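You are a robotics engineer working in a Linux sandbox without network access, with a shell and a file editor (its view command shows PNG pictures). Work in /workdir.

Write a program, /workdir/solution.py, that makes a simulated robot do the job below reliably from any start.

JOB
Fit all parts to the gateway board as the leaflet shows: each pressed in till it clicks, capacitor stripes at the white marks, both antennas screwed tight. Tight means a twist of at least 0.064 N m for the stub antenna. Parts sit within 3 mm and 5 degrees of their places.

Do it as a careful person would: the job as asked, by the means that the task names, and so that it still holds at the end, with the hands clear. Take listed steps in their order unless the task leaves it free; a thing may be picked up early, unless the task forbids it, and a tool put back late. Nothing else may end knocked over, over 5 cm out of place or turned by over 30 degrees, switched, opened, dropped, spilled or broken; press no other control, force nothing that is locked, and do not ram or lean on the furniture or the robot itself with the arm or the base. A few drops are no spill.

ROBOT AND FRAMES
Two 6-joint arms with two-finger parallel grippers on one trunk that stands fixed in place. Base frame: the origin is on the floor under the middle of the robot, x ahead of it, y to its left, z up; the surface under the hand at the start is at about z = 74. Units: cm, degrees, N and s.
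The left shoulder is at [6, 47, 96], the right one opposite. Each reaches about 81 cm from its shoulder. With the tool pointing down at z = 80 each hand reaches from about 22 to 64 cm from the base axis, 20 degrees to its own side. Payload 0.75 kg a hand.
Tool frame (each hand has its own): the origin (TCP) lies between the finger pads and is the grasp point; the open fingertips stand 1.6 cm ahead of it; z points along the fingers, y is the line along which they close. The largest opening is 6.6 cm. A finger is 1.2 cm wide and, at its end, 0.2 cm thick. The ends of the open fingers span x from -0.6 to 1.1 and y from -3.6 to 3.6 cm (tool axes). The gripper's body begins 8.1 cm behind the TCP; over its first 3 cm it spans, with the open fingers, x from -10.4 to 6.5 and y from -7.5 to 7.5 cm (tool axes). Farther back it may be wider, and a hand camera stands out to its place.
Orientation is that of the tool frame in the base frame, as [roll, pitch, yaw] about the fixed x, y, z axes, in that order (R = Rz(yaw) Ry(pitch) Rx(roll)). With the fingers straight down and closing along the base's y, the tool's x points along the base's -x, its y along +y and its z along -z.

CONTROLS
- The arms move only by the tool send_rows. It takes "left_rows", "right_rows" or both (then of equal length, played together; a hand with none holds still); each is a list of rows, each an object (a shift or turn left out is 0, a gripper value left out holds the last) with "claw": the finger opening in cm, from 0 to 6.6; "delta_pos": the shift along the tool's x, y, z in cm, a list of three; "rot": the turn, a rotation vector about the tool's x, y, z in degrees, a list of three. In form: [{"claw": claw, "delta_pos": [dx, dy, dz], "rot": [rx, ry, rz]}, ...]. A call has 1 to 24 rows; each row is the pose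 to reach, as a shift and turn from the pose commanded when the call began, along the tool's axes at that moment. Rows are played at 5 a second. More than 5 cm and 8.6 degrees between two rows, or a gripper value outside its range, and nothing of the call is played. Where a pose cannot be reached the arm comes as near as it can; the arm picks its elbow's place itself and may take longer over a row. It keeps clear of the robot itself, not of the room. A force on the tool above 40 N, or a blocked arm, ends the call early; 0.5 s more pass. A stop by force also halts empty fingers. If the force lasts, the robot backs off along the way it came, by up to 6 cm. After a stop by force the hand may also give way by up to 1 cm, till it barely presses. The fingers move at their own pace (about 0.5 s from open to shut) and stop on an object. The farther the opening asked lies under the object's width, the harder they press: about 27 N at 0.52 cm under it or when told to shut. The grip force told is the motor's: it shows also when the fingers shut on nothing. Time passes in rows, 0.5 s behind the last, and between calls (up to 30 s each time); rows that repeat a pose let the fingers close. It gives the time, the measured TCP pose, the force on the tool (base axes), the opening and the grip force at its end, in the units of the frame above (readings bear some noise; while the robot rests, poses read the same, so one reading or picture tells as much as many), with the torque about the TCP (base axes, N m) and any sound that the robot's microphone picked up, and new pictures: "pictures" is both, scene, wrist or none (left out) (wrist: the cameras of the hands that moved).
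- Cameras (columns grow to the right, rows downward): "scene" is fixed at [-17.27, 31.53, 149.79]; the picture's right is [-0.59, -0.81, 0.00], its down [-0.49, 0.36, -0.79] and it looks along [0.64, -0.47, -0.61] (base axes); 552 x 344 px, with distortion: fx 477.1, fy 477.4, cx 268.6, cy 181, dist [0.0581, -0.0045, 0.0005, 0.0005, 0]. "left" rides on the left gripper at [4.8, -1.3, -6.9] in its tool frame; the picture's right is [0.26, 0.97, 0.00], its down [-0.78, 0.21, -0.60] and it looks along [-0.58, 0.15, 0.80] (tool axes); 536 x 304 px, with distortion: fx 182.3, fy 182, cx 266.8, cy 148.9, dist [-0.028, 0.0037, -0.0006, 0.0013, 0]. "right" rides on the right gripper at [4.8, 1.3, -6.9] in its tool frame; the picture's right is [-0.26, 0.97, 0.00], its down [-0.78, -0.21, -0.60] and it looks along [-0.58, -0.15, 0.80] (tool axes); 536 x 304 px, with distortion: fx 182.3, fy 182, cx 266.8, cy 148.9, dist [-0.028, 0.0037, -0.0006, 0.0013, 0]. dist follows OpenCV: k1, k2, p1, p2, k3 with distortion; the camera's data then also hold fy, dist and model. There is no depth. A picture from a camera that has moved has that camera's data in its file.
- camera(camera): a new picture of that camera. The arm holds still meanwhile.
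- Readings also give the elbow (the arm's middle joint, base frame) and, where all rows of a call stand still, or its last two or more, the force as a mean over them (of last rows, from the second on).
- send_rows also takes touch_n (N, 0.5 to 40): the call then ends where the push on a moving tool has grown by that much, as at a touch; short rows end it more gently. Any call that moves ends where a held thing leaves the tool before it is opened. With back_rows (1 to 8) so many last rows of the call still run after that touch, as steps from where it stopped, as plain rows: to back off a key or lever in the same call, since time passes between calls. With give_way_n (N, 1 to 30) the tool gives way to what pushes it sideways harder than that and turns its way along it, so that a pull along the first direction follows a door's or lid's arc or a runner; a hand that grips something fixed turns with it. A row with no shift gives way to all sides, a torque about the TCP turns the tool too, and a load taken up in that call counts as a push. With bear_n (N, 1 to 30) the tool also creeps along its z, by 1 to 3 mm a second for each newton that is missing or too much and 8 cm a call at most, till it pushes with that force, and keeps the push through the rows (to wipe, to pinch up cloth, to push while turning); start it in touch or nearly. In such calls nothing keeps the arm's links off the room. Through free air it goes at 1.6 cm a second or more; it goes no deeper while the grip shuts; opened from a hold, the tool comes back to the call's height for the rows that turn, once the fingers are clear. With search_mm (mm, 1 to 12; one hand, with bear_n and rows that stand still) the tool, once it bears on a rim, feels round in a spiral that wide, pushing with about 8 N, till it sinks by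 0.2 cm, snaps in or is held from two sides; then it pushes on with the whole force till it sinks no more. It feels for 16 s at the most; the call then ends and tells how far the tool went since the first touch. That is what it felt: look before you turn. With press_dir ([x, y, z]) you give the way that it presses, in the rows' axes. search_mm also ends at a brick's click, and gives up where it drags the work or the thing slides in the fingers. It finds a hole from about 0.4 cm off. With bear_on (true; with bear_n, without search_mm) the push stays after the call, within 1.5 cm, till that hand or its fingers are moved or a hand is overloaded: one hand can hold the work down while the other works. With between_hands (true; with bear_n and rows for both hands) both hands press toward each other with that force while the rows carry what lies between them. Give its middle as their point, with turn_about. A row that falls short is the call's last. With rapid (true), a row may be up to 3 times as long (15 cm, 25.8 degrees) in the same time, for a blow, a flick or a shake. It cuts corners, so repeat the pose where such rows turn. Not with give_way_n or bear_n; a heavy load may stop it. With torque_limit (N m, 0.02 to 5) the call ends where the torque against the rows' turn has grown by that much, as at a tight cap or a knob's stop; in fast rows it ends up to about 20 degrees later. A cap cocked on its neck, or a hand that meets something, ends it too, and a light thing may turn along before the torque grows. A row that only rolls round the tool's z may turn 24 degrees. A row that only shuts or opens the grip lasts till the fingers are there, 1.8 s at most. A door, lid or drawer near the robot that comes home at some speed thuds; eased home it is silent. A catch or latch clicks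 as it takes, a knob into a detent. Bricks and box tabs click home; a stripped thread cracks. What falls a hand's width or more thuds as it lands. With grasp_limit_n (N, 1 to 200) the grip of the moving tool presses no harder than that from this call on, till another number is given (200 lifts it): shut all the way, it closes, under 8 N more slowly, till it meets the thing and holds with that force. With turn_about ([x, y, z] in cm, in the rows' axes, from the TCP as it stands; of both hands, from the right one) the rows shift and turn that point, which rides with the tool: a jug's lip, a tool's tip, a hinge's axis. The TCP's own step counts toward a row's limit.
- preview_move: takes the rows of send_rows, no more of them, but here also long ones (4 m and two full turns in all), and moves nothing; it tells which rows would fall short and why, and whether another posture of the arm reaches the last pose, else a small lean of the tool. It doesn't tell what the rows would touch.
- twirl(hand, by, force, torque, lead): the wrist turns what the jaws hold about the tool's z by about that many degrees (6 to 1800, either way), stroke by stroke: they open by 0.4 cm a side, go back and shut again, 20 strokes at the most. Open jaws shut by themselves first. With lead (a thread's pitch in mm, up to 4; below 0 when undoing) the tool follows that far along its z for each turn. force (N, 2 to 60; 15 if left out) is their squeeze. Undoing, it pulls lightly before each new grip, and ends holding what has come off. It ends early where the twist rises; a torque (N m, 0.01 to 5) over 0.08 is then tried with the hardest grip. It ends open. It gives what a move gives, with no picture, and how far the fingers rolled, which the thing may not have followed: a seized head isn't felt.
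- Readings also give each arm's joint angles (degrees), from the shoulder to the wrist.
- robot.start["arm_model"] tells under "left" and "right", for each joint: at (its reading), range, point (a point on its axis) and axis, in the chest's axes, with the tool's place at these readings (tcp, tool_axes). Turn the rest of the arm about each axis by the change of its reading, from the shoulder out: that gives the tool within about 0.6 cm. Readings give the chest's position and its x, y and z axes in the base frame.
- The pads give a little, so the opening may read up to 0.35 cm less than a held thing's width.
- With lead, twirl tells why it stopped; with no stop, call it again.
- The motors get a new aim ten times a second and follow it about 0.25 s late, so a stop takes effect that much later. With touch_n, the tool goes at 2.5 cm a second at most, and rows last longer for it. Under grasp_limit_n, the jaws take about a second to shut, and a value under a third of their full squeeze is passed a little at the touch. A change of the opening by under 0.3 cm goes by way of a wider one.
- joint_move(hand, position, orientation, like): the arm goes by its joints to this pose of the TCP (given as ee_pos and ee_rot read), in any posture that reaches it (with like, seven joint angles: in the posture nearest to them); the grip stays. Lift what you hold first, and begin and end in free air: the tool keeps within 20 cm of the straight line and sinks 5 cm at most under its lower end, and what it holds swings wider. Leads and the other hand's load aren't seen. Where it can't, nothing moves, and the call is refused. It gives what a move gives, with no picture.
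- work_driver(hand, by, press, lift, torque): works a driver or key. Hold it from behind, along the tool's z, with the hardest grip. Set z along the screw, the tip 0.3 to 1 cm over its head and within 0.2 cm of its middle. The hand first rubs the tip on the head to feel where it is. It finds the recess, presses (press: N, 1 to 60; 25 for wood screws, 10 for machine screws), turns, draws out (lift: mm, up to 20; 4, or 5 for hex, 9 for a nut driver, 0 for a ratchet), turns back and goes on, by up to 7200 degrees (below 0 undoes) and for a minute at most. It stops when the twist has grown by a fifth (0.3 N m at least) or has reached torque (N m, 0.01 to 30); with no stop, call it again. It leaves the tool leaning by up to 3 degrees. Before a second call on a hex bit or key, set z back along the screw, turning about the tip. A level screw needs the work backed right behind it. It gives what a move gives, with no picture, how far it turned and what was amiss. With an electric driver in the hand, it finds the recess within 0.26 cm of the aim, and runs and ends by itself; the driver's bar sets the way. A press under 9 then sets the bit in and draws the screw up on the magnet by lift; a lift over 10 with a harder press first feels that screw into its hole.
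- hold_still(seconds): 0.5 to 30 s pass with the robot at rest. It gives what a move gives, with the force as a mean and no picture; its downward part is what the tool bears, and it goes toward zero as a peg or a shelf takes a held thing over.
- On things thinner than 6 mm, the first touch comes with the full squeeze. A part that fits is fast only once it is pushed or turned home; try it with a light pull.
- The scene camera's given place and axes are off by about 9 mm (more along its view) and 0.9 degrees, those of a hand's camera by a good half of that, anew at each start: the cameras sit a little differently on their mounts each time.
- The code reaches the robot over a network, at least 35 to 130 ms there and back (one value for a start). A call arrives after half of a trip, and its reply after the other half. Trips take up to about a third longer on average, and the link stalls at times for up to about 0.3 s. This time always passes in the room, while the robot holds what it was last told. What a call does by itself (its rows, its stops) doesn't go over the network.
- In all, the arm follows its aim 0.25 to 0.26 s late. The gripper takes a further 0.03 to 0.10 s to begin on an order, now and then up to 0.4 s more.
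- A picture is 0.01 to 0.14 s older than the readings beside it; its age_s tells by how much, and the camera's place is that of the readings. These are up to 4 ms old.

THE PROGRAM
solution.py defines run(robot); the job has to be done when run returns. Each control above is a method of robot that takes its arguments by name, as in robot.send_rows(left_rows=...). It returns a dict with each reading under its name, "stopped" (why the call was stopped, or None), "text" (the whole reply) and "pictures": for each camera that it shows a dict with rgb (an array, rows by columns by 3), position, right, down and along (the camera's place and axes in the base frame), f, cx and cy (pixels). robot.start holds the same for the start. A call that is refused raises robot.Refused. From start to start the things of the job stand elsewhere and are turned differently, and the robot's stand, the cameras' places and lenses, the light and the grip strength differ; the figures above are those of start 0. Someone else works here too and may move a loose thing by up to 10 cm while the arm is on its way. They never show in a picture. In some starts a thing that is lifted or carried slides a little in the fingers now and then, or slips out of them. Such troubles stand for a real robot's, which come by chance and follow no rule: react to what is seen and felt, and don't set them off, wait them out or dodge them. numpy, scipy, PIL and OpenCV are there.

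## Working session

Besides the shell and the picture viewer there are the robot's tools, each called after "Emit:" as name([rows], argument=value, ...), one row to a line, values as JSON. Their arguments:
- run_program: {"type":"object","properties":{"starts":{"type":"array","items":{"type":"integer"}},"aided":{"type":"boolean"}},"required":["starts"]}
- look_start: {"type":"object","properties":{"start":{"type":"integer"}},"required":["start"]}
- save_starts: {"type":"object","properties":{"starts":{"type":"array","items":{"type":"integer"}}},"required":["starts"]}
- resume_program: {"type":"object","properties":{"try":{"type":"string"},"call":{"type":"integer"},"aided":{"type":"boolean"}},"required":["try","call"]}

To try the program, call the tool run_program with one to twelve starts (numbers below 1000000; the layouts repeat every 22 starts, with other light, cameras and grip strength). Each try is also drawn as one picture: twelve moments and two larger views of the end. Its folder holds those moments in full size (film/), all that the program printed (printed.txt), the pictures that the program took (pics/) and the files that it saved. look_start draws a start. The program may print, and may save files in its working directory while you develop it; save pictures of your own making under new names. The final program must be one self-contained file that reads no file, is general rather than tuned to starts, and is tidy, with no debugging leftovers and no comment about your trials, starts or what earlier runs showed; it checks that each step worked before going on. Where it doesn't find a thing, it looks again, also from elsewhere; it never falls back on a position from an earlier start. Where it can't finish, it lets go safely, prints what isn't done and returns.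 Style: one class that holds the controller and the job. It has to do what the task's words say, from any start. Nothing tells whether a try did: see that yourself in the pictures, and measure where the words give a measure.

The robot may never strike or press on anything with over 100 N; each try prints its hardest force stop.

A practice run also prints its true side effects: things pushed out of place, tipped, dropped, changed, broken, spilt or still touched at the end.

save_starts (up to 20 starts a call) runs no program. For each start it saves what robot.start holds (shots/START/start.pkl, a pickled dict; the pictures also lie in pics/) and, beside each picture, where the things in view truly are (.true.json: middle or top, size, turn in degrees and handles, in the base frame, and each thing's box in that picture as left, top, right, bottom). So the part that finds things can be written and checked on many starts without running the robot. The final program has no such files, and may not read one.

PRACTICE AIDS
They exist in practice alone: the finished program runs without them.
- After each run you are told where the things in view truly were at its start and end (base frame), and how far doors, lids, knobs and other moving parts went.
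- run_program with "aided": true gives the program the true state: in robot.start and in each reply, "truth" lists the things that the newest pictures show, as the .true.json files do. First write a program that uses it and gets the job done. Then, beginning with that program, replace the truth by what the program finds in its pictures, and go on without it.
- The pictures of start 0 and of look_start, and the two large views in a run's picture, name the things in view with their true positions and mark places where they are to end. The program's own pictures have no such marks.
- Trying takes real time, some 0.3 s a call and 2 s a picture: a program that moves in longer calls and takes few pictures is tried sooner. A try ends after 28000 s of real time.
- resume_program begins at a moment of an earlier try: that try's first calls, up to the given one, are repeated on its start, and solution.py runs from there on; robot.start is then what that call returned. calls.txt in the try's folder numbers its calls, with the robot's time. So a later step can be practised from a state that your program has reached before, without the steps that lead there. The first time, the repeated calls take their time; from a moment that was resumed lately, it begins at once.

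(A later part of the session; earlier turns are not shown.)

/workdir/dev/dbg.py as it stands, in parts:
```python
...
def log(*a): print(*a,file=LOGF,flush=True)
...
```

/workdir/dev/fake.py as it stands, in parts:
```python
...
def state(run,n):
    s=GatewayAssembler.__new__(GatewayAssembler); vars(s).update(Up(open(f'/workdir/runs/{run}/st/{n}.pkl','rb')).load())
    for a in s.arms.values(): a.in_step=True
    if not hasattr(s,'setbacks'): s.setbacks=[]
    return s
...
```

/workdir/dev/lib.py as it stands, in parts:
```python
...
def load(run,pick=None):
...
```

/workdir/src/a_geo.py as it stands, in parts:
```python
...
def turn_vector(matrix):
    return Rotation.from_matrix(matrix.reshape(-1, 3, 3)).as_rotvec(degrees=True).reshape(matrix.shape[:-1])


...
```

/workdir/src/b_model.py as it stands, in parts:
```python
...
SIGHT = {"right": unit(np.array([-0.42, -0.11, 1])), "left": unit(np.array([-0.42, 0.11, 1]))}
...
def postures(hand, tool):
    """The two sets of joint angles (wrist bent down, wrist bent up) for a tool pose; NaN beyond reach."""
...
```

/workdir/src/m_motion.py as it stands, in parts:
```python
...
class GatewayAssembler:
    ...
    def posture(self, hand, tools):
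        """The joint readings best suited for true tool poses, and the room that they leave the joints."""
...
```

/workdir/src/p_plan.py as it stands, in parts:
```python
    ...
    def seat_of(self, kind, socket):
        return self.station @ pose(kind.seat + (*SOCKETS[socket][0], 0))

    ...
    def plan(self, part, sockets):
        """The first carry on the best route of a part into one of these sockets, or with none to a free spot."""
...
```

```bash
cd /workdir; cat > dev/sm.sh <<'E'
#!/bin/bash
# summary of a run's log
grep -v '^  #' /workdir/runs/$1/log.txt | grep -v '^REFIT\|^SIGHT' | sed 's/np.float64//g; s/  */ /g' | cut -c1-${2:-210}
E
chmod +x dev/sm.sh; dev/sm.sh 018_start0
```

```text
PERCEIVE orange radio card [51.8 4.9 75.1] up[ 1. 0. -0.] m0.77; long can [45.2 10.7 74.9] up[-0.3 0.03 0.95] m1.02 lean; capacitor [ 65.9 -49.5 75. ] up[-0.3 -0.95 -0. ] m0.71; orange radio card [ 65.3 -59.9 7
CHECKPOINT 48 blue fuse [57.4 -9. 74.7] up[-0.33 0.92 0.22] m0.94 lean cpu 40
PERCEIVE blue fuse [57.5 -8.9 74.8] up[-0.46 0.88 0.1 ] m1.41 ex lean (1.6s)
CHECKPOINT 52 blue fuse [57.5 -8.9 74.8] up[-0.46 0.88 0.1 ] m1.41 ex lean cpu 42
PLAN blue fuse [57.5 -8.9 74.8] up[-0.46 0.88 0.1 ] m1.41 ex lean NONE (0.5s)
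TROUBLE no way to grasp the blue fuse
CHECKPOINT 52 blue fuse [57.5 -8.9 74.8] up[-0.46 0.88 0.1 ] m1.41 lean cpu 43
PERCEIVE blue fuse [57.5 -8.9 74.7] up[-0.47 0.88 0.1 ] m1.38 ex lean (1.5s)
CHECKPOINT 54 blue fuse [57.5 -8.9 74.7] up[-0.47 0.88 0.1 ] m1.38 ex lean cpu 45
PLAN blue fuse [57.5 -8.9 74.7] up[-0.47 0.88 0.1 ] m1.38 ex lean NONE (0.0s)
TROUBLE no way to grasp the blue fuse
CHECKPOINT 54 blue fuse [57.5 -8.9 74.7] up[-0.47 0.88 0.1 ] m1.38 lean cpu 45
PERCEIVE blue fuse [57.5 -8.9 74.7] up[-0.45 0.89 0.1 ] m1.39 ex lean (1.9s)
CHECKPOINT 57 blue fuse [57.5 -8.9 74.7] up[-0.45 0.89 0.1 ] m1.39 ex lean cpu 47
PLAN blue fuse [57.5 -8.9 74.7] up[-0.45 0.89 0.1 ] m1.39 ex lean NONE (0.0s)
TROUBLE no way to grasp the blue fuse
CHECKPOINT 57 blue fuse [57.5 -8.9 74.7] up[-0.45 0.89 0.1 ] m1.39 lean cpu 47
PERCEIVE blue fuse [57.5 -8.9 74.7] up[ 0.46 -0.88 0.1 ] m1.44 ex lean (1.5s)
CHECKPOINT 60 blue fuse [57.5 -8.9 74.7] up[ 0.46 -0.88 0.1 ] m1.44 ex lean cpu 49
PLAN blue fuse [57.5 -8.9 74.7] up[ 0.46 -0.88 0.1 ] m1.44 ex lean NONE (0.0s)
TROUBLE no way to grasp the blue fuse
CHECKPOINT 60 blue fuse [57.5 -8.9 74.7] up[ 0.46 -0.88 0.1 ] m1.44 lean cpu 49
PERCEIVE blue fuse [57.5 -8.9 74.8] up[ 0.46 -0.89 0.07] m1.33 ex lean (1.7s)
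CHECKPOINT 63 blue fuse [57.5 -8.9 74.8] up[ 0.46 -0.89 0.07] m1.33 ex lean cpu 51
PLAN blue fuse [57.5 -8.9 74.8] up[ 0.46 -0.89 0.07] m1.33 ex lean NONE (0.0s)
TROUBLE no way to grasp the blue fuse
CHECKPOINT 63 blue fuse [57.5 -8.9 74.8] up[ 0.46 -0.89 0.07] m1.33 lean cpu 51
PERCEIVE blue fuse [57.5 -8.9 74.9] up[ 0.47 -0.88 0.08] m1.39 ex lean (1.7s)
CHECKPOINT 65 blue fuse [57.5 -8.9 74.9] up[ 0.47 -0.88 0.08] m1.39 ex lean cpu 53
PLAN blue fuse [57.5 -8.9 74.9] up[ 0.47 -0.88 0.08] m1.39 ex lean NONE (0.0s)
TROUBLE no way to grasp the blue fuse
CHECKPOINT 65 relay [ 33.5 -20.9 75.5] up[-0.01 0. 1. ] m1.11 cpu 53
PERCEIVE relay [ 33.5 -20.9 75.6] up[-0. -0.01 1. ] m0.94 ex; blue fuse [57.6 -9. 74.7] up[0.27 0.8 0.53] m0.49 lean (1.3s)
CHECKPOINT 67 relay [35. -0.1 75.5] up[-0. -0. 1.] m0.90 cpu 54
PERCEIVE relay [35. -0.1 75.6] up[-0. -0. 1.] m1.08 ex (0.7s)
CHECKPOINT 69 capacitor [ 33.5 -40.7 75. ] up[-0.98 0.2 0. ] m0.85 cpu 55
PERCEIVE capacitor [ 33.5 -40.7 75. ] up[-0.98 0.21 -0.01] m0.86 ex (1.8s)
CHECKPOINT 71 relay [ 28.8 -61.9 75.7] up[ 0. -0.01 1. ] m0.77 cpu 58
PERCEIVE relay [ 28.8 -61.9 75.6] up[ 0. -0.01 1. ] m1.03 ex; red fuse [ 54.7 -55.9 74.7] up[-0. 1. 0.06] m0.88 (1.3s)
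CHECKPOINT 73 red fuse [ 54.7 -55.9 74.7] up[-0. 1. 0.06] m0.88 cpu 59
PERCEIVE red fuse [ 54.7 -56. 74.7] up[-0. 1. 0.06] m1.40 ex (1.6s)
CHECKPOINT 75 red fuse [ 54.7 -56. 74.7] up[-0. 1. 0.06] m1.40 ex cpu 61
PLAN red fuse [ 54.7 -56. 74.7] up[-0. 1. 0.06] m1.40 ex -> right None more1 slant 3>3 w1.85+1.4 tip[0. 0. 1.27] y[-1. 0. 0.] camup 0.1>0.1 (5.5s)
CHECKPOINT 89 red fuse [ 35.3 -30.4 74.2] up[-0. 1. 0.05] m1.40 cpu 67
PERCEIVE red fuse [ 35.3 -30.3 74.2] up[0. 1. 0.06] m0.95 ex (1.5s)
CHECKPOINT 92 red fuse [ 35.3 -30.3 74.2] up[0. 1. 0.06] m0.95 ex cpu 69
PLAN red fuse [ 35.3 -30.3 74.2] up[0. 1. 0.06] m0.95 ex -> right F1 more0 slant 37>50 w1.85+1.4 tip[0. 0.12 1.39] y[ 1. -0. 0.] camup 0.6>-0.8 (1.7s)
FEEL_IN red fuse True off [-0.04 -0.04 0.27 -0.99 -0.09 0.85] depth 0.65 (0.1s)
PRESS_HOME red fuse True off [-0.09 -0.06 -0.03 -1.52 -0.44 1.22] (0.0s)
CHECKPOINT 115 capacitor [ 65.9 -49.5 75. ] up[-0.3 -0.95 -0. ] m0.71 cpu 72
PERCEIVE capacitor [ 65.9 -49.6 75. ] up[-0.31 -0.95 0. ] m0.98 ex (3.4s)
PERCEIVE (0.7s)
SEARCH (False,) (1.2s)
PERCEIVE (4.7s)
SEARCH (False,) (9.7s)
PERCEIVE blue fuse [57.5 -9. 74.7] up[ 0.45 -0.89 0.06] m0.65 lean (6.3s)
SEARCH (True,) (10.2s)
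CHECKPOINT 199 capacitor [ 65.9 -49.6 75. ] up[-0.31 -0.95 0. ] m0.98 cpu 97
PERCEIVE capacitor [ 66. -49.6 75. ] up[-0.38 -0.92 -0. ] m0.94 ex (1.9s)
CHECKPOINT 202 capacitor [ 33.5 -40.7 75. ] up[-0.98 0.21 -0.01] m0.86 cpu 100
PERCEIVE capacitor [ 33.4 -40.7 75.1] up[-0.98 0.2 -0. ] m0.89 ex (2.3s)
PERCEIVE (0.4s)
SEARCH (True,) (0.6s)
CHECKPOINT 206 3-way plug [ 66. -36.4 75.2] up[-0. -0. 1.] m1.06 cpu 103
PERCEIVE 3-way plug [ 66. -36.4 75.2] up[-0. 0. 1.] m1.32 ex; 3-way plug [44.2 -8.8 75.1] up[ 0. -1. -0.] m0.96 (2.5s)
CHECKPOINT 209 3-way plug [ 66. -36.4 75.2] up[-0. 0. 1.] m1.32 ex cpu 106
PLAN 3-way plug [ 66. -36.4 75.2] up[-0. 0. 1.] m1.32 ex -> right J1 more0 slant 10>10 w1.35+1.4 tip[ 0.01 -0.12 1.58] y[-1. 0. 0.] camup 0.2>0.2 (1.1s)
FEEL_IN 3-way plug True off [-0.15 0.06 0.58 -0.3 0.07 0.42] depth 0.90 (0.0s)
PRESS_HOME 3-way plug True off [-0.22 -0.02 0.05 -0.5 0.09 0.55] (0.0s)
CHECKPOINT 233 5-way plug [ 45.5 -75.7 75.2] up[-0. -0. 1.] m1.01 cpu 108
PERCEIVE 5-way plug [ 45.6 -75.9 75.2] up[ 0. -0. 1.] m1.29 ex (1.8s)
CHECKPOINT 236 5-way plug [ 45.6 -75.9 75.2] up[ 0. -0. 1.] m1.29 ex cpu 110
PLAN 5-way plug [ 45.6 -75.9 75.2] up[ 0. -0. 1.] m1.29 ex -> right J3 more0 slant 0>0 w3.78+1.4 tip[ 0.01 -0. 1.33] y[-0. -1. 0.] camup 0.0>0.0 (0.9s)
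FEEL_IN 5-way plug False off [-0.24 -0.31 0.87 -1.21 0.84 0.45] depth 0.90 (0.1s)
FEEL_IN 5-way plug True off [-0.1 0.01 0.51 -0.18 0.14 0.3 ] depth 0.90 (0.0s)
PRESS_HOME 5-way plug True off [-0.2 -0.04 -0.03 -0.53 0.68 0.22] (0.1s)
CHECKPOINT 270 4-way plug [ 68.7 -17.3 75.3] up[ 0. -0. 1.] m0.89 cpu 113
PERCEIVE 4-way plug [ 68.7 -17.3 75.3] up[ 0. -0. 1.] m1.34 ex (0.9s)
CHECKPOINT 274 4-way plug [ 68.7 -17.3 75.3] up[ 0. -0. 1.] m1.34 ex cpu 115
PLAN 4-way plug [ 68.7 -17.3 75.3] up[ 0. -0. 1.] m1.34 ex NONE (0.9s)
TROUBLE no way to grasp the 4-way plug
CHECKPOINT 274 4-way plug [ 68.7 -17.3 75.3] up[ 0. -0. 1.] m1.34 cpu 115
PERCEIVE 4-way plug [ 68.7 -17.3 75.3] up[0. 0. 1.] m1.32 ex (0.8s)
CHECKPOINT 278 4-way plug [ 68.7 -17.3 75.3] up[0. 0. 1.] m1.32 ex cpu 117
PLAN 4-way plug [ 68.7 -17.3 75.3] up[0. 0. 1.] m1.32 ex NONE (0.2s)
TROUBLE no way to grasp the 4-way plug
CHECKPOINT 278 4-way plug [ 68.7 -17.3 75.3] up[0. 0. 1.] m1.32 cpu 117
PERCEIVE 4-way plug [ 68.7 -17.3 75.3] up[0. 0. 1.] m1.28 ex (0.7s)
CHECKPOINT 282 4-way plug [ 68.7 -17.3 75.3] up[0. 0. 1.] m1.28 ex cpu 118
PLAN 4-way plug [ 68.7 -17.3 75.3] up[0. 0. 1.] m1.28 ex NONE (0.2s)
TROUBLE no way to grasp the 4-way plug
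CHECKPOINT 282 4-way plug [ 68.7 -17.3 75.3] up[0. 0. 1.] m1.28 cpu 118
PERCEIVE 4-way plug [ 68.7 -17.3 75.2] up[ 0. -0. 1.] m1.33 ex (0.9s)
CHECKPOINT 286 4-way plug [ 68.7 -17.3 75.2] up[ 0. -0. 1.] m1.33 ex cpu 119
PLAN 4-way plug [ 68.7 -17.3 75.2] up[ 0. -0. 1.] m1.33 ex NONE (0.2s)
TROUBLE no way to grasp the 4-way plug
CHECKPOINT 286 4-way plug [ 68.7 -17.3 75.2] up[ 0. -0. 1.] m1.33 cpu 120
PERCEIVE 4-way plug [ 68.7 -17.3 75.3] up[0. 0. 1.] m1.30 ex (3.5s)
CHECKPOINT 290 4-way plug [ 68.7 -17.3 75.3] up[0. 0. 1.] m1.30 ex cpu 124
PLAN 4-way plug [ 68.7 -17.3 75.3] up[0. 0. 1.] m1.30 ex NONE (0.2s)
TROUBLE no way to grasp the 4-way plug
CHECKPOINT 290 4-way plug [ 68.7 -17.3 75.3] up[0. 0. 1.] m1.30 cpu 124
PERCEIVE 4-way plug [ 68.7 -17.3 75.2] up[ 0. -0. 1.] m1.29 ex (1.3s)
CHECKPOINT 294 4-way plug [ 68.7 -17.3 75.2] up[ 0. -0. 1.] m1.29 ex cpu 126
PLAN 4-way plug [ 68.7 -17.3 75.2] up[ 0. -0. 1.] m1.29 ex NONE (0.3s)
TROUBLE no way to grasp the 4-way plug
CHECKPOINT 294 3-way plug [44.2 -8.8 75.1] up[ 0. -1. -0.] m0.96 cpu 126
PERCEIVE (0.1s)
PERCEIVE (0.7s)
SEARCH (False,) (1.1s)
PERCEIVE heat sink [27.9 -9.6 74.8] up[-0.01 0. 1. ] m0.80 (2.3s)
SEARCH (False,) (2.6s)
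PERCEIVE (5.2s)
SEARCH (False,) (8.7s)
PERCEIVE (4.2s)
SEARCH (True,) (7.4s)
CHECKPOINT 376 relay [35. -0.1 75.6] up[-0. -0. 1.] m1.08 cpu 146
PERCEIVE relay [34.9 -0.2 75.7] up[-0. 0. 1.] m0.99 ex (0.7s)
CHECKPOINT 378 relay [34.9 -0.2 75.7] up[-0. 0. 1.] m0.99 ex cpu 147
PLAN relay [34.9 -0.2 75.7] up[-0. 0. 1.] m0.99 ex -> right K1 more0 slant 0>0 w2.40+1.4 tip[0. 0. 1.38] y[ 1. -0. 0.] camup 0.0>0.0 (1.0s)
FEEL_IN relay False off [-0.03 0.04 0.8 -0.57 -0.37 -0.26] depth 0.80 (0.1s)
FEEL_IN relay True off [-0.04 -0.09 0.26 0.18 0.02 -0.56] depth 0.80 (0.1s)
PRESS_HOME relay True off [-0.09 -0.07 -0.05 0.19 0.03 -0.54] (0.0s)
CHECKPOINT 410 relay [ 28.8 -61.9 75.6] up[ 0. -0.01 1. ] m1.03 cpu 149
PERCEIVE relay [ 28.8 -61.9 75.6] up[-0. 0. 1.] m0.92 ex (0.6s)
CHECKPOINT 413 relay [ 28.8 -61.9 75.6] up[-0. 0. 1.] m0.92 ex cpu 150
Traceback (most recent call last):
 File "solution.py", line 2293, in run
 for step in (STEPS[2:-1]+STEPS[:2])[{0:0,2:1,3:2,4:3}[n]:]: s.fit_step(step)
 ~~~~~~~~~~^^^^^^
 File "solution.py", line 2159, in fit_step
 self.advance(part) if part else self.search(sweeps > 1)
 ~~~~~~~~~~~~^^^^^^
 File "solution.py", line 2232, in adv
 if s.reply['clock']>LIMIT[0]: raise Exception('time limit')
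 ^^^^^^^^^^^^^^^^^^^^^^^^^^^^^
Exception: time limit

CHECKPOINT 413 end cpu 150
real 1469.053926229477 cpu 150.357481245 mem 246
```

```bash
cd /workdir; cat > dev/sm.sh <<'E'
#!/bin/bash
# summary of a run's log
grep -v '^  #' /workdir/runs/$1/log.txt | grep -v '^REFIT\|^SIGHT\|^SEARCH' | sed -E 's/^CHECKPOINT ([0-9]+).*/@\1/; s/np.float64//g; s/  */ /g; s/\([0-9.]+s\)//; s/ camup.*//; s/-0\. /0 /g; s/0\. /0 /g; s/\[ /[/g; s/^PERCEIVE/see/' | cut -c1-${2:-150} | awk '/^@/{printf "%s ",$0;next}{print}'
E
dev/sm.sh 018_start2 | head -70
```

```text
see purple radio card [55.5 8.9 76.4] up[0.3 -0.94 -0.14] m0.71 lean; medium can [36. 18.1 74.5] up[0.01 0 1. ] m1.08; capacitor [57.6 -61.3 75.6] up[
@50 see 3-way plug [33.7 -27.4 75.2] up[0 0 1.] m1.48 ex 
@53 PLAN 3-way plug [33.7 -27.4 75.2] up[0 0 1.] m1.48 ex -> right J1 more0 slant 0>0 w2.26+1.4 tip[0.01 0 1.33] y[0 1. 0.]
FEEL_IN 3-way plug True off [-0.1 0.04 0.47 -0.29 -0.26 0.31] depth 0.90 
PRESS_HOME 3-way plug True off [-0.16 -0.08 -0.15 -0.39 -0.26 0.51] 
@71 see blue fuse [52. -13.3 74.2] up[0 1. 0.05] m0.83; 4-way plug [50.9 -2. 75.7] up[0 0 1.] m1.03 ex; antenna [39.2 -8.6 76. ] up[0.77 -0.6 -0.22] m0.93
@75 PLAN 4-way plug [50.9 -2. 75.7] up[0 0 1.] m1.03 ex -> right J2 more0 slant 30>30 w1.35+1.4 tip[0.01 -0.36 1.58] y[-1. 0 0.]
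FEEL_IN 4-way plug False off [0.02 -0.22 1.5 -2.02 -0.42 1.16] depth 0.90 
FEEL_IN 4-way plug False off [0.06 -0.15 1.5 -1.63 -0.67 1.3 ] depth 0.90 
FEEL_IN 4-way plug False off [0.04 -0.26 1.46 -1.37 -0.01 0.7 ] depth 0.90 
TROUBLE the 4-way plug does not go into J2
@123 see 5-way plug [63.8 -74. 74.7] up[1. 0 -0.] m1.14 
@125 see 5-way plug [63.8 -74.1 74.7] up[1. 0 -0.] m1.10 ex 
@127 PLAN 5-way plug [63.8 -74.1 74.7] up[1. 0 -0.] m1.10 ex -> right J3 more0 slant 50>40 w3.78+1.4 tip[0.01 0 1.58] y[0 1. 0.]
FEEL_IN 5-way plug True off [-0.18 0.01 0.54 -0.14 0.04 0.45] depth 0.90 
PRESS_HOME 5-way plug True off [-0.22 -0.01 0.08 -0.07 0.34 0.09] 
@151 see 4-way plug [32.3 -30.7 75.2] up[0 0 1.] m1.35 ex 
@154 PLAN 4-way plug [32.3 -30.7 75.2] up[0 0 1.] m1.35 ex -> right J2 more0 slant 0>0 w3.02+1.4 tip[0.01 0 1.33] y[0 1. 0.]
FEEL_IN 4-way plug True off [-0.06 -0.03 0.54 -0.07 0.08 0.09] depth 0.90 
PRESS_HOME 4-way plug True off [-0.08 -0.04 -0.22 -0.18 0.38 -0.01] 
@175 see relay [50.9 19.1 75.6] up[0 -0.01 1. ] m0.97 ex; antenna [25.5 0.3 74.8] up[1. 0 0.05] m0.09 
@178 PLAN relay [50.9 19.1 75.6] up[0 -0.01 1. ] m0.97 ex -> left None more1 slant 0>0 w2.40+1.4 tip[0 0 1.38] y[1. 0 0.]
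@189 see relay [30.2 -76.4 75.6] up[-0.01 -0.01 1. ] m0.95 ex 
@193 PLAN relay [30.2 -76.4 75.6] up[-0.01 -0.01 1. ] m0.95 ex -> right K1 more0 slant 0>0 w2.40+1.4 tip[0 0 1.38] y[-1. 0 0.]
FEEL_IN relay True off [-0.05 0.05 0.48 -0.11 -0.04 -0.6 ] depth 0.80 
PRESS_HOME relay True off [-0.11 0.09 -0.07 -0.21 0.26 -0.81] 
@214 see long can [27.5 2.5 74.6] up[0 0 1.] m1.33; relay [32.6 -0.6 75.7] up[0 0 1.] m0.98 ex; antenna [45.5 -9.4 75.3] up[1. 0 0.05] m1.06; antenna [57.6
@218 PLAN relay [32.6 -0.6 75.7] up[0 0 1.] m0.98 ex -> right K2 more0 slant 0>0 w2.40+1.4 tip[0 0 1.38] y[1. 0 0.]
FEEL_IN relay True off [-0.04 -0.02 0.48 -0.22 -0.01 -0.76] depth 0.80 
PRESS_HOME relay True off [-0.06 -0.03 0.06 -0.32 0.19 -0.76] 
@238 see relay [44.6 11.2 76.2] up[0 0 1.] m0.98 ex; antenna [59.4 -9.6 75.7] up[-0.74 0.62 0.27] m0.70 lean; blue fuse [52.1 -12.9 74.7] up[0 1. 0.05] m1.
@241 PLAN relay [44.6 11.2 76.2] up[0 0 1.] m0.98 ex -> left None more1 slant 0>0 w2.40+1.4 tip[0 0 1.38] y[1. 0 0.]
@256 see relay [32.6 -3.5 75.7] up[0 0.01 1. ] m0.94 ex; antenna [43.7 -8.4 77.3] up[0 0 1.] m0.69; antenna [56.3 -12. 76. ] up[0.73 0.6 0.33] m0.71 lean 
@259 PLAN relay [32.6 -3.5 75.7] up[0 0.01 1. ] m0.94 ex -> right K3 more0 slant 0>0 w2.40+1.4 tip[0 0 1.38] y[1. 0 0.]
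FEEL_IN relay True off [-0.02 -0.02 0.38 -0.24 0.16 -0.14] depth 0.80 
PRESS_HOME relay True off [-0.01 -0.01 -0.06 -0.15 0.36 -0.33] 
@279 see capacitor [57.6 -61.2 75.5] up[-0.08 -1. 0 ] m0.90 ex 
@282 PLAN capacitor [57.6 -61.2 75.5] up[-0.08 -1. 0 ] m0.90 ex -> right C1 more0 slant 45>45 w2.20+1.4 tip[0 0.24 1.6 ] y[-1. 0 0.]
FEEL_IN capacitor False off [0.15 0.16 0.41 0.12 1.68 -1.94] depth 0.55 
FEEL_IN capacitor False off [0.17 0.09 0.4 0.1 2.54 -2.23] depth 0.55 
FEEL_IN capacitor False off [0.14 0.11 0.42 0.7 2.46 -1.79] depth 0.55 
TROUBLE the capacitor does not go into C1
@334 see small can [47.1 -53.8 75. ] up[-0.01 0 1. ] m1.28; capacitor [51.6 -53. 75.5] up[1. -0.08 0 ] m0.85 ex; heat sink [62. -12.8 74.9] up[0 0 1.] m0.6
@337 PLAN capacitor [51.6 -53. 75.5] up[1. -0.08 0 ] m0.85 ex -> right None more1 slant 11>15 w2.20+1.4 tip[-0.23 0.06 2.68] y[0.26 0.97 0 ]
@350 see capacitor [32.6 -21.4 75. ] up[0.71 0.7 0 ] m0.91 ex; long can [45.6 4.1 75.1] up[0 0 1.] m0.41; purple radio card [35.1 16.7 77.3] up[-0.37 0.07 
@353 PLAN capacitor [32.6 -21.4 75. ] up[0.71 0.7 0 ] m0.91 ex -> right None more1 slant 16>30 w2.19+1.4 tip[-0.12 -0.21 2.08] y[0.87 -0.5 0 ]
TROUBLE it found no way there; nothing moved
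TROUBLE it found no way there; nothing moved
TROUBLE it found no way there; nothing moved
TROUBLE it found no way there; nothing moved
@371 see capacitor [32.5 -30.3 75. ] up[0.84 0.54 0 ] m0.80 ex 
@376 PLAN capacitor [32.5 -30.3 75. ] up[0.84 0.54 0 ] m0.80 ex -> right None more2 slant 45>45 w2.19+1.4 tip[-0.21 -0.12 2.56] y[-0.5 0.87 0 ]
TROUBLE it found no way there; nothing moved
TROUBLE it found no way there; nothing moved
TROUBLE it found no way there; nothing moved
TROUBLE it found no way there; nothing moved
@391 see orange radio card [53.4 0.7 77.7] up[0.03 0.23 -0.97] m0.71 lean; blue fuse [55.3 -12.8 74.2] up[0.01 -0.99 0.12] m1.18 ex lean; heat sink [62. -1
see 
see 
see purple radio card [41.4 -49.8 76.2] up[0 -1. 0.] m0.49 
see blue fuse [27.7 -13.1 74.2] up[0 1. 0.05] m0.28; small can [30.5 -13.1 75.5] up[0.39 0.65 0.65] m1.27 lean; blue fuse [28.5 -14.9 74.2] up[0 1. 0.
@413 see 
see blue fuse [52.3 -12.6 75.1] up[0.23 0.6 -0.77] m0.19 lean 
@419 see 
see blue fuse [50.6 -12.7 75.4] up[0.36 0.27 0.89] m0.30 lean 
@423 see 
see blue fuse [50.4 -12.5 76. ] up[0.45 -0.4 0.8 ] m0.40 lean; purple radio card [42.9 1.3 76.6] up[0.55 -0.12 -0.82] m0.54 lean; purple radio card [4
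@427 see 
@428 see small can [29.9 -13.2 74.6] up[0.01 0 1. ] m0.34 
see blue fuse [52. -13.1 75.6] up[0.53 0.8 0.28] m0.20 lean 
```

```bash
cd /workdir; dev/sm.sh 018_start3 | head -70; echo; dev/sm.sh 018_start4 | head -90
```

```text
see purple radio card [48. -2.1 74.9] up[-1. 0 -0.01] m0.84; orange radio card [45.7 -49.8 75. ] up[-1. 0 -0.] m0.95; heat sink [35.5 -70.2 74.9] up[-
@44 see relay [29.2 -47.5 75.6] up[0 0 1.] m0.97 ex 
@47 PLAN relay [29.2 -47.5 75.6] up[0 0 1.] m0.97 ex -> right K1 more0 slant 10>10 w2.40+1.4 tip[0 -0.12 1.5 ] y[-1. 0 0.]
FEEL_IN relay True off [0.04 0.01 0.46 -0.38 -0.05 -0.02] depth 0.80 
PRESS_HOME relay True off [-0.01 0.01 -0.05 -0.69 0.15 0.13] 
@67 see relay [31.3 -11.2 75.6] up[0 0 1.] m1.08 ex; purple radio card [27.4 29.3 75.8] up[0 0 -1.] m0.33; orange radio card [33.9 22.5 75.7] up[0 0 -1.] 
@70 PLAN relay [31.3 -11.2 75.6] up[0 0 1.] m1.08 ex -> right K2 more0 slant 0>0 w2.40+1.4 tip[0 0 1.38] y[-1. 0 0.]
FEEL_IN relay True off [-0.02 0.08 0.47 -0.25 0.02 0.07] depth 0.80 
PRESS_HOME relay True off [-0.04 0.09 -0.1 -0.46 0.32 0.06] 
@88 see relay [48.5 13.3 76.2] up[0 0 1.] m1.05 ex; blue fuse [49.2 26.3 74.3] up[0 1. 0.06] m0.82 ex; long can [55.1 12.3 77.3] up[0.88 -0.22 -0.43] m0.7
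@91 PLAN relay [48.5 13.3 76.2] up[0 0 1.] m1.05 ex -> left None more1 slant 0>0 w2.40+1.4 tip[0 0 1.38] y[1. 0 0.]
@101 see relay [29.5 -0.5 75.7] up[0 0 1.] m1.05 ex; orange radio card [43.3 13.7 76.2] up[0 -1. 0.] m0.30; medium can [51.8 5. 75.1] up[0.01 0 1. ] m1.13;
@104 PLAN relay [29.5 -0.5 75.7] up[0 0 1.] m1.05 ex -> right K3 more0 slant 0>0 w2.40+1.4 tip[0 0 1.38] y[1. 0 0.]
FEEL_IN relay True off [-0.1 -0.05 0.51 -0.12 0.74 0 ] depth 0.80 
PRESS_HOME relay True off [-0.06 -0.02 -0.01 -0.03 0.83 -0.12] 
@126 see capacitor [79.6 -38.5 75.1] up[-0.97 -0.26 0 ] m0.88 
@128 see capacitor [79.5 -38.5 75.2] up[-0.96 -0.27 0 ] m0.94 ex 
@130 PLAN capacitor [79.5 -38.5 75.2] up[-0.96 -0.27 0 ] m0.94 ex NONE 
TROUBLE no way to grasp the capacitor
@130 see small can [60.2 -39.2 74.8] up[0.18 0.01 0.98] m1.33 ex lean; capacitor [57.1 -40 75.6] up[-0.97 0.23 0 ] m0.86 ex; antenna [58.4 -40.5 74.8] up[1
@132 PLAN capacitor [57.1 -40 75.6] up[-0.97 0.23 0 ] m0.86 ex -> right None more1 slant 17>0 w2.19+1.4 tip[0.21 -0.12 1.84] y[-0.5 -0.87 0 ]
@143 see capacitor [32.7 -30.4 75. ] up[-0.76 0.65 -0.01] m0.91 ex; red fuse [31.9 -23.9 74.2] up[0 1. 0.05] m1.10 ex 
@146 PLAN capacitor [32.7 -30.4 75. ] up[-0.76 0.65 -0.01] m0.91 ex -> right C1 more0 slant 46>45 w2.19+1.4 tip[0.1 -0.06 1.72] y[-0.5 -0.87 0 ]
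FEEL_IN capacitor True off [0.18 -0.04 0.14 0.44 0.26 0 ] depth 0.55 
PRESS_HOME capacitor False off [0.52 0.09 0.08 -2.82 -2.33 2.79] 
FEEL_IN capacitor True off [0.01 0.01 0.17 -0.13 -0.19 -0.15] depth 0.55 
PRESS_HOME capacitor True off [0.1 0.02 -0.44 -0.35 -0.43 0.26] 
@177 see capacitor [79.6 -38.5 75.1] up[-0.97 -0.23 0 ] m1.03 ex 
@181 PLAN capacitor [79.6 -38.5 75.1] up[-0.97 -0.23 0 ] m1.03 ex NONE 
TROUBLE no way to grasp the capacitor
@181 see capacitor [79.5 -38.5 75.2] up[-0.96 -0.28 0 ] m0.89 ex 
@183 PLAN capacitor [79.5 -38.5 75.2] up[-0.96 -0.28 0 ] m0.89 ex NONE 
TROUBLE no way to grasp the capacitor
@183 see capacitor [79.6 -38.4 75.1] up[-0.98 -0.18 0 ] m0.99 ex 
@185 PLAN capacitor [79.6 -38.4 75.1] up[-0.98 -0.18 0 ] m0.99 ex NONE 
TROUBLE no way to grasp the capacitor
@185 see capacitor [79.5 -38.5 75.2] up[-0.96 -0.27 0 ] m0.88 ex 
@187 PLAN capacitor [79.5 -38.5 75.2] up[-0.96 -0.27 0 ] m0.88 ex NONE 
TROUBLE no way to grasp the capacitor
@187 see capacitor [79.6 -38.4 75.1] up[-0.98 -0.21 0 ] m0.98 ex 
@189 PLAN capacitor [79.6 -38.4 75.1] up[-0.98 -0.21 0 ] m0.98 ex NONE 
TROUBLE no way to grasp the capacitor
see 
see heat sink [34.5 23.3 74.9] up[0 0 1.] m0.95; blue fuse [49.3 26.3 74.2] up[0 1. 0.05] m0.57 
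@194 see blue fuse [49.3 26.4 74.2] up[0 1. 0.05] m0.99 ex 
see 
see long can [54.3 3.9 76.5] up[0.37 -0.13 0.92] m0.65 lean; long can [56.4 6.4 75.1] up[0.29 0.19 0.94] m0.80 lean 
see 
see medium can [53.2 13.5 77.7] up[0.34 -0.81 0.49] m0.29 lean 
see 
see long can [41.5 5.1 75.1] up[0.88 0.01 0.47] m0.58 lean 
see orange radio card [57. 2.8 76.2] up[0 0 -1.] m0.45; medium can [48.4 -1.5 75.1] up[0 0.01 1. ] m0.21 
see red fuse [31.9 -23.9 74.2] up[0 1. 0.05] m1.05 
see blue fuse [49.3 26.4 74.2] up[0 1. 0.05] m0.87 
@231 see blue fuse [49.3 26.4 74.2] up[0 1. 0.05] m1.02 ex 
see long can [42.4 12.4 75.1] up[0 0 1.] m0.66; orange radio card [42.8 3.8 76.4] up[0.5 -0.14 -0.85] m0.74 lean; medium can [47.8 -1.9 75.1] up[0 0 1
see 
see long can [56.2 3.1 76.5] up[-0.47 0.59 -0.66] m1.03 lean 
see red fuse [31.9 -23.8 74.2] up[0 1. 0.05] m0.62 ex 
see 
see long can [45.3 13.4 75.1] up[0 0 1.] m0.75; long can [42.6 21.1 76.6] up[-0.4 0.59 0.7 ] m0.59 lean; long can [47.8 10.7 76.3] up[0.15 -0.18 0.97]
see 
see small can [48.4 -1.9 75.1] up[0 0 1.] m0.97 
see 
@267 see orange radio card [45.6 -49.9 75. ] up[-1. 0 -0.01] m1.19 ex 
@270 PLAN orange radio card [45.6 -49.9 75. ] up[-1. 0 -0.01] m1.19 ex -> right M1 more0 slant 41>50 w3.40+1.4 tip[0 0 1.74] y[0 1. 0.]
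TROUBLE it found no way there; nothing moved
@284 see orange radio card [32.2 -30.3 74.6] up[-1. 0 -0.01] m1.22 ex; red fuse [31.9 -23.8 74.1] up[0 1. 0.06] m0.87 ex 
@287 PLAN orange radio card [32.2 -30.3 74.6] up[-1. 0 -0.01] m1.22 ex -> right M1 more0 slant 40>50 w3.40+1.4 tip[0 0 1.74] y[0 1. 0.]
TROUBLE it found no way there; nothing moved

see medium can [38.8 14.8 74.6] up[-0.01 0.01 1. ] m1.08; orange radio card [37.9 -62.7 74.5] up[-1. 0 -0.01] m1.13; heat sink [30.4 -54. 75. ] up[0 -
@46 see relay [56.5 -49.9 76.1] up[0 0 1.] m0.91 ex; small can [63.2 -51.9 75.6] up[-0.96 0.22 0.2 ] m0.32 ex lean; capacitor [61.4 -50.9 76.5] up[0.02 -0
@50 PLAN capacitor [61.4 -50.9 76.5] up[0.02 -0.01 1. ] m0.77 ex lean -> right C1 more0 slant 1>0 w2.19+1.4 tip[0.1 -0.06 1.48] y[-0.5 -0.87 0 ]
FEEL_IN capacitor True off [0 -0.09 0.21 -0.38 -0.07 0.05] depth 0.55 
PRESS_HOME capacitor False off [-0.07 -0.08 -0.54 -0.05 -0.49 0.09] 
FEEL_IN capacitor True off [0.1 -0.01 0.16 0.27 -0.11 0.03] depth 0.55 
PRESS_HOME capacitor False off [-0.05 -0.08 -0.76 0.21 0.02 -0.02] 
FEEL_IN capacitor True off [0.04 0.05 0.1 0.34 0.15 -0.05] depth 0.55 
PRESS_HOME capacitor False off [-0.27 -0.11 -0.76 0.02 0.64 -0.09] 
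TROUBLE the capacitor does not go into C1
@109 see capacitor [31.9 -29.6 75.1] up[1. 0 0.] m0.75 
@111 see capacitor [31.6 -29.6 75. ] up[-0.08 1. 0 ] m0.92 ex 
@113 PLAN capacitor [31.6 -29.6 75. ] up[-0.08 1. 0 ] m0.92 ex -> right None more1 slant 11>15 w2.20+1.4 tip[0.06 -0.23 2.08] y[0.97 0.26 0 ]
@124 see capacitor [53.1 -46.6 75. ] up[-0.3 -0.95 0 ] m0.79 ex 
@127 PLAN capacitor [53.1 -46.6 75. ] up[-0.3 -0.95 0 ] m0.79 ex -> right C1 more0 slant 46>45 w2.19+0.5 tip[-0.06 -0.1 1.72] y[-0.87 0.5 0 ]
TROUBLE it found no way there; nothing moved
TROUBLE it found no way there; nothing moved
TROUBLE it found no way there; nothing moved
TROUBLE it found no way there; nothing moved
@149 see capacitor [29.5 -32.6 75.1] up[0.46 0.89 0 ] m0.60 ex; capacitor [29.3 -30.6 75. ] up[-0.38 -0.92 0 ] m0.91 ex; capacitor [29.7 -33.3 75. ] up[0.3
@154 PLAN capacitor [29.5 -32.6 75.1] up[0.46 0.89 0 ] m0.60 ex NONE 
TROUBLE no way to grasp the capacitor
@160 see 
@162 PLAN capacitor [29.3 -30.6 75. ] up[-0.38 -0.92 0 ] m0.91 ex -> right C1 more0 slant 46>45 w2.19+1.4 tip[0.12 0.21 2.44] y[-0.87 0.5 0 ]
FEEL_IN capacitor True off [-0.04 -0.03 0.09 0.01 -0.1 0.06] depth 0.55 
PRESS_HOME capacitor False off [-0.07 -0.07 -0.16 1.26 0 -1.38] 
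FEEL_IN capacitor True off [0.1 0.01 0.2 0.51 -0.38 -0.08] depth 0.55 
PRESS_HOME capacitor False off [0.04 -0.05 -0.18 1.66 0.18 -1.77] 
FEEL_IN capacitor True off [0.11 -0.04 0.24 0.12 -0.36 -0.17] depth 0.55 
PRESS_HOME capacitor False off [-0.09 -0.1 -0.22 0.9 0.84 -2.1 ] 
TROUBLE the capacitor does not go into C1
@214 see capacitor [35.6 -26.3 75.1] up[-0.28 0.96 0 ] m0.94 ex 
@217 PLAN capacitor [35.6 -26.3 75.1] up[-0.28 0.96 0 ] m0.94 ex -> right C1 more0 slant 47>45 w2.19+1.4 tip[0.06 -0.1 1.72] y[-0.87 -0.5 0 ]
FEEL_IN capacitor True off [0.01 0.04 0.25 -0.78 -0.54 0.4 ] depth 0.55 
PRESS_HOME capacitor True off [0.05 -0.16 -0.58 -2.83 -1.67 1.94] 
@239 PLAN capacitor [29.7 -33.3 75. ] up[0.39 -0.92 0 ] m0.55 ex -> right None more1 slant 7>0 w2.19+1.4 tip[-0.12 0.21 2.08] y[-0.87 -0.5 0 ]
@252 see capacitor [29.6 -30.1 75. ] up[0.77 0.64 0 ] m0.83 ex 
@255 PLAN capacitor [29.6 -30.1 75. ] up[0.77 0.64 0 ] m0.83 ex -> right None more2 slant 45>45 w2.17+1.4 tip[-0.17 -0.17 2.56] y[-0.71 0.71 0 ]
TROUBLE it found no way there; nothing moved
TROUBLE it found no way there; nothing moved
TROUBLE it found no way there; nothing moved
TROUBLE it found no way there; nothing moved
see 
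see blue fuse [49.6 5.8 74.7] up[0 1. 0.05] m0.42 
@276 see blue fuse [49.5 5.9 74.6] up[0 1. 0.06] m0.68 ex 
see red fuse [75.5 -52.1 74.2] up[0 1. 0.06] m0.85 
see 
see 
see 
see 
see 
see 
@358 see orange radio card [37.9 -62.8 74.5] up[-1. 0 -0.01] m1.24 ex 
@361 PLAN orange radio card [37.9 -62.8 74.5] up[-1. 0 -0.01] m1.24 ex -> right M1 more0 slant 41>50 w3.40+1.4 tip[0 0 1.74] y[0 1. 0.]
TROUBLE it found no way there; nothing moved
@376 see purple radio card [72.1 -23.7 74.6] up[-1. 0 0.] m1.17 ex 
@381 PLAN purple radio card [72.1 -23.7 74.6] up[-1. 0 0.] m1.17 ex -> right None more1 slant 40>40 w3.40+1.4 tip[0 0 2.46] y[0 1. 0.]
@394 see purple radio card [35.5 -25.5 74.5] up[-1. 0 -0.] m1.09 ex 
@397 PLAN purple radio card [35.5 -25.5 74.5] up[-1. 0 -0.] m1.09 ex -> right M2 more0 slant 40>50 w3.40+1.4 tip[0 0 1.74] y[0 1. 0.]
TROUBLE it found no way there; nothing moved
@414 see orange radio card [29.2 -30.9 74.5] up[-1. 0 -0.01] m1.20 ex 
@417 PLAN orange radio card [29.2 -30.9 74.5] up[-1. 0 -0.01] m1.20 ex -> right M1 more0 slant 41>50 w3.40+1.4 tip[0 0 1.74] y[0 1. 0.]
TROUBLE it found no way there; nothing moved
@432 see orange radio card [27.7 -30.9 74.5] up[-1. 0 -0.02] m1.10 ex 
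@435 PLAN orange radio card [27.7 -30.9 74.5] up[-1. 0 -0.02] m1.10 ex -> right M1 more0 slant 41>50 w3.40+1.4 tip[0 0 1.74] y[0 1. 0.]
TROUBLE it found no way there; nothing moved
@449 see orange radio card [27.7 -30.9 74.5] up[-1. 0 -0.01] m1.19 ex 
@452 PLAN orange radio card [27.7 -30.9 74.5] up[-1. 0 -0.01] m1.19 ex -> right M1 more0 slant 41>50 w3.40+1.4 tip[0 0 1.74] y[0 1. 0.]
TROUBLE it found no way there; nothing moved
@465 see orange radio card [27.7 -30.8 74.5] up[-1. 0 -0.02] m1.12 ex 
@468 PLAN orange radio card [27.7 -30.8 74.5] up[-1. 0 -0.02] m1.12 ex -> right None more1 slant 1>0 w3.40+1.4 tip[0.12 0 2.1 ] y[0 1. 0.]
@478 see orange radio card [27.7 -30.8 74.5] up[-1. 0 -0.01] m1.18 ex 
@481 PLAN orange radio card [27.7 -30.8 74.5] up[-1. 0 -0.01] m1.18 ex -> right M1 more0 slant 41>50 w3.40+1.4 tip[0 0 1.74] y[0 1. 0.]
TROUBLE it found no way there; nothing moved
@495 Traceback (most recent call last):
 File "solution.py", line 2293, in run
 for step in (STEPS[2:-1]+STEPS[:2])[{0:0,2:1,3:2,4:3}[n]:]: s.fit_step(step)
 ~~~~~~~~~~^^^^^^
 File "solution.py", line 2159, in fit_step
 self.advance(part) if part else self.search(sweeps > 1)
 ~~~~~~~~~~~~^^^^^^
 File "solution.py", line 2232, in adv
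 if s.reply['clock']>LIMIT[0]: raise Exception('time limit')
 ^^^^^^^^^^^^^^^^^^^^^^^^^^^^^
Exception: time limit

@495 real 1568.6721804141998 cpu 210.760037269 mem 247
```

```bash
cd /workdir; cat dev/fake.py; awk '/^  #36[2-9] |^  #37[0-6] /' runs/018_start4/log.txt | cut -c1-170; python - <<'E'
import pickle,numpy as np
np.set_printoptions(precision=0,suppress=True,linewidth=200)
c=pickle.load(open('runs/018_start4/calls.pkl','rb'))
for i in range(364,377): print(i+1,c[i][0],c[i][2]['right_joint angles'])
E
```

```text
from lib import *
class Up(pickle.Unpickler):
    def persistent_load(s,n): return [k for k in MODELS if k.name==n][0]
def state(run,n):
    s=GatewayAssembler.__new__(GatewayAssembler); vars(s).update(Up(open(f'/workdir/runs/{run}/st/{n}.pkl','rb')).load())
    for a in s.arms.values(): a.in_step=True
    if not hasattr(s,'setbacks'): s.setbacks=[]
    return s
def views(run,lo=0,hi=1e9):
    import io
    for f in sorted(glob.glob(f'/workdir/runs/{run}/views*.pkl')):
        for d in pickle.load(open(f,'rb')):
            if d and lo<=d['n']<=hi:
                v=Record(**d); v.rgb=cv2.imdecode(np.frombuffer(v.rgb,np.uint8),1).astype(np.float32); v.parts=Up(io.BytesIO(v.parts)).load(); yield v
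def full(v):
    v.finger_distance=finger_distance(v.lens,v.rgb.shape,v.mount,round(v.width,1)); v.scenery=scenery_of(v,v.station,v.leaflet); return v
  #362 t855.9 travel/go_over r* [-15.57 -33.98   4.22] rv [ -18.2 -126.5  -26.2] F [ 1. -0.  4.] w 6.62 0.0  
  #363 t860.3 travel/go_over r* [-14.   -30.81   0.47] rv [ 77.  -53.7  15.1] F [-6.  1.  4.] w 6.62 0.1  
  #364 t861.7 rest/pick r* [-14.02 -30.76   0.31] rv [ 77.3 -53.6  15.2] F [ 2.  0. -3.] w 4.78 0.2  
  #365 t862.9 creep/pick r* [-13.98 -30.7   -1.04] rv [ 77.  -53.5  15.7] F [-2.  0.  4.] w 4.78 0.0  
  #366 t863.9 creep/pick r* [-14.14 -30.66  -1.98] rv [ 77.2 -53.5  15.6] F [-2.  0.  7.] w 4.78 0.1  
  #367 t864.7 creep/line_up r* [-14.12 -30.67  -1.98] rv [ 77.2 -53.5  15.7] F [-0.  2.  2.] w 4.82 0.5  
  #368 t865.5 rest/pick r* [-14.13 -30.66  -1.98] rv [ 77.2 -53.5  15.7] F [1. 2. 2.] w 3.29 27.6  
  #369 t866.9 lift/pick r* [-15.9  -34.55   0.79] rv [-51.4  79.7  50.5] F [ 8. -1. -7.] w 3.29 26.6  
  #370 t869.1 travel/go_over r* [-15.9  -34.54  13.46] rv [-51.5  79.5  50.8] F [-1.  0. -6.] w 3.29 26.6  
  #371 t870.1 rest/recover r* [-15.81 -34.54  13.46] rv [-51.6  79.3  50.8] F [ 2.  0. -0.] w 3.29 26.6  
  #372 t871.5 lift/recover r* [-15.83 -34.51  15.92] rv [-51.5  79.1  50.8] F [-0. -0. -6.] w 3.29 26.5  
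  #373 t874.9 travel/go_over r* [-24.55  -2.64  -0.94] rv [-46.8  81.4  46.3] F [-6. -6.  3.] w 3.29 26.8  
  #374 t876.2 creep/lay_down r* [-24.58  -2.66  -2.05] rv [-46.8  81.6  46.4] F [-7. -6. 10.] w 3.29 26.7  
  #375 t877.5 rest/let_go r [-22.93  -0.05  -1.25] z [-0.32 -0.56 -0.77] F [3. 3. 2.] w 4.77 0.1  
  #376 t879.0 lift/let_go r [-23.03  -0.1    2.1 ] z [-0.33 -0.56 -0.76] F [ 5.  5. -6.] w 4.8 0.1  
365 send_rows [-3.7, 35.1, 0.0, 113.4, -48.5, 57.7, -37.1]
366 send_rows [-3.7, 36.5, 0.0, 113.4, -49.1, 56.7, -36.0]
367 send_rows [-3.7, 36.5, 0.0, 113.4, -49.1, 56.7, -36.0]
368 send_rows [-3.7, 36.5, 0.0, 113.4, -49.1, 56.7, -36.0]
369 send_rows [-3.7, 31.8, 0.0, 114.3, -47.3, 59.0, -39.1]
370 send_rows [-3.6, 14.3, 0.0, 111.3, -41.4, 74.3, -54.2]
371 send_rows [-3.6, 14.3, 0.0, 111.2, -41.4, 74.1, -54.2]
372 send_rows [-3.6, 11.6, 0.0, 109.5, -40.6, 77.4, -57.1]
373 send_rows [43.6, 38.7, 0.0, 104.4, -13.6, 75.9, -12.0]
374 send_rows [43.6, 40.4, 0.0, 104.0, -13.6, 74.7, -11.8]
375 send_rows [43.5, 40.4, 0.0, 104.0, -13.8, 74.7, -11.8]
376 send_rows [43.6, 35.5, 0.0, 104.8, -13.5, 79.0, -12.6]
377 send_rows [30.9, 35.9, 0.0, 79.6, -19.2, 60.8, -76.7]
```

```bash
cd /workdir/dev; cat lib.py | head -30; cat > t58.py <<'E'
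from fake import *
s=state('018_start4',361)
p=[p for p in s.parts if 'orange' in p.kind.name and p.examined][0]
c=s.plan(p,['M1']); print(c.hand,s.posture(c.hand,p.place@c.hold),s.posture(c.hand,c.goal@c.hold),postures('right',c.goal@c.hold))
import pickle
S=pickle.load(open('stations.pkl','rb'))
for k,T in (S.items() if isinstance(S,dict) else enumerate(S)):
    T=T[0] if isinstance(T,tuple) else T
    s.station=T; print(k,T[:3,3],round(turn_vector(T[:3,:3])[2],1),postures('right',s.seat_of(p.kind,'M1')@c.hold)[0].round(),postures('right',s.seat_of(p.kind,'M2')@c.hold)[0].round())
E
python t58.py
```

```text
import os,glob; os.environ['OPENBLAS_NUM_THREADS']='1'
exec(''.join(open(f).read() for f in sorted(glob.glob('/workdir/src/[a-y]_*.py'))))
import pickle,json,time
from scipy.optimize import least_squares
np.set_printoptions(precision=3,suppress=True,linewidth=170)
def show(ims,cols,name='a'):
    H=max(i.shape[0] for i in ims);W=max(i.shape[1] for i in ims)
    ims=[cv2.copyMakeBorder(np.ascontiguousarray(i),0,H-i.shape[0],0,W-i.shape[1],0) for i in ims]
    while len(ims)%cols: ims.append(ims[0]*0)
    cv2.imwrite(f'/workdir/v/{name}.png',np.vstack([np.hstack(ims[i:i+cols]) for i in range(0,len(ims),cols)])[...,::-1])
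def big(rgb,s): return cv2.resize(np.clip(rgb,0,255).astype(np.uint8),None,fx=s,fy=s,interpolation=cv2.INTER_CUBIC)
def dots(im,uv,s,c=(255,0,0),r=1,o=(0,0)):
    for u in np.reshape(uv,(-1,2)): cv2.circle(im,tuple((((u-o+.5)*s-.5)*16).round().astype(int).tolist()),int(r*16),c,-1,cv2.LINE_AA,4)
def wire(im,lens,T,body,s,c=(255,0,0),o=(0,0),vis=True):
    eye=inverse(T)[:3,3]; f=body.planes[:,:3]@eye+body.planes[:,3]>0
    for (a,b),sd in zip(body.lines,body.sides):
        if vis and not f[sd].any(): continue
        if f[sd].all() and body.planes[sd[0],:3]@body.planes[sd[1],:3]>.9: continue
        P=apply(T,np.linspace(a,b,12)); P=P[(P[:,2]>.5)&(np.abs(P[:,:2]).max(1)<2.5*P[:,2])]
        if len(P)>1: cv2.polylines(im,[(((project(lens,P)-o+.5)*s-.5)*16).round().astype(np.int32)],False,c,1,cv2.LINE_AA,4)
def load(run,pick=None):
    L=pickle.load(open(f'/workdir/runs/{run}/log.pkl','rb')); V=[]; masks={}
    if 'views' not in L: L['views']=[d for f in sorted(glob.glob(f'/workdir/runs/{run}/views*.pkl')) for d in pickle.load(open(f,'rb'))]
    for d in (L['views'] if pick is None else [L['views'][i] for i in pick]):
        a=L['arms'][d['hand']]; v=Record(**d)
        if isinstance(v.rgb,bytes): v.rgb=cv2.imdecode(np.frombuffer(v.rgb,np.uint8),1)
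        v.rgb=v.rgb.astype(np.float32)
        v.tool=(a['base'] if 'base' in a else pose(a['shift']))@forward(v.hand,v.q+a['offsets']); v.camera=v.tool@a['mount']; k=(v.hand,round(v.width,1))
        if k not in masks: masks[k]=finger_distance(v.lens,v.rgb.shape,a['mount'],k[1])
        v.finger_distance=masks[k]; V.append(v)
right (array([ -3.714, -42.019, 101.539, -48.686,  57.38 , -36.11 ]), array(34.019)) (array([ 19.38 , -50.884, 115.198,  31.188, -26.953, -20.311]), array(16.953)) [[  18.906  -50.73   114.977 -146.832   26.576  161.922]
 [  18.906  -50.73   114.977   33.168  -26.576  -18.078]]
0 [ 55.094 -25.098  76.6  ] 0.1 [  25.  -47.  106. -130.   25.  149.] [  18.  -49.  110. -145.   24.  159.]
1 [ 47.734 -30.382  76.6  ] 0.3 [  21.  -55.  126. -150.   33.  168.] [  11.  -56.  129. -164.   33.  174.]
2 [ 48.359 -31.903  76.6  ] -0.6 [  18.  -55.  126. -153.   32.  169.] [   9.  -56.  128. -167.   33.  175.]
3 [ 48.973 -20.463  76.6  ] -0.5 [  37.  -50.  113. -119.   32.  149.] [  30.  -52.  119. -132.   31.  157.]
4 [ 52.886 -28.647  76.6  ] 0.4 [  20.  -50.  114. -144.   27.  160.] [  13.  -52.  117. -159.   26.  169.]
5 [ 51.54  -34.623  76.6  ] -0.3 [  11.  -53.  121. -162.   28.  171.] [   2.  -53.  122. -176.   28.  178.]
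6 [ 48.407 -29.499  76.6  ] 1.3 [  21.  -54.  124. -150.   32.  167.] [  12.  -55.  127. -164.   32.  173.]
7 [ 47.845 -18.444  76.6  ] 0.2 [  40.  -50.  112. -115.   33.  147.] [  34.  -52.  118. -128.   32.  155.]
8 [ 48.197 -29.34   76.6  ] 0.7 [  22.  -54.  124. -148.   32.  166.] [  13.  -55.  127. -162.   32.  173.]
9 [ 47.044 -24.03   76.6  ] 0.0 [  33.  -53.  121. -130.   33.  158.] [  25.  -55.  126. -144.   33.  166.]
10 [ 52.613 -27.227  76.6  ] 0.6 [  23.  -50.  114. -140.   27.  158.] [  15.  -51.  117. -155.   27.  167.]
11 [ 47.864 -10.233  76.6  ] 0.0 [ 49. -44.  98. -94.  36. 131.] [  45.  -47.  107. -105.   34.  140.]
12 [ 48.278 -11.872  76.6  ] 0.3 [ 47. -45. 101. -98.  34. 134.] [  42.  -48.  109. -109.   33.  143.]
13 [ 56.095 -25.222  76.6  ] 0.4 [  24.  -46.  104. -130.   23.  148.] [  17.  -48.  108. -146.   23.  158.]
14 [46.677 -8.641 76.6  ] 0.2 [ 52. -43.  97. -90.  37. 130.] [  48.  -47.  106. -101.   35.  139.]
15 [ 48.454 -21.069  76.6  ] -0.0 [  36.  -51.  115. -122.   32.  151.] [  29.  -53.  120. -135.   32.  159.]
16 [46.905 -8.111 76.6  ] -0.6 [ 53. -42.  96. -88.  38. 128.] [ 48. -46. 104. -98.  36. 137.]
17 [ 48.21  -20.196  76.6  ] -0.1 [  38.  -50.  114. -119.   32.  150.] [  31.  -53.  120. -132.   32.  158.]
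18 [ 52.576 -23.354  76.6  ] -0.2 [  29.  -49.  110. -126.   28.  150.] [  22.  -50.  114. -141.   27.  159.]
19 [ 46.368 -31.005  76.6  ] 0.8 [  20.  -56.  129. -153.   34.  170.] [  10.  -57.  131. -167.   35.  176.]
```

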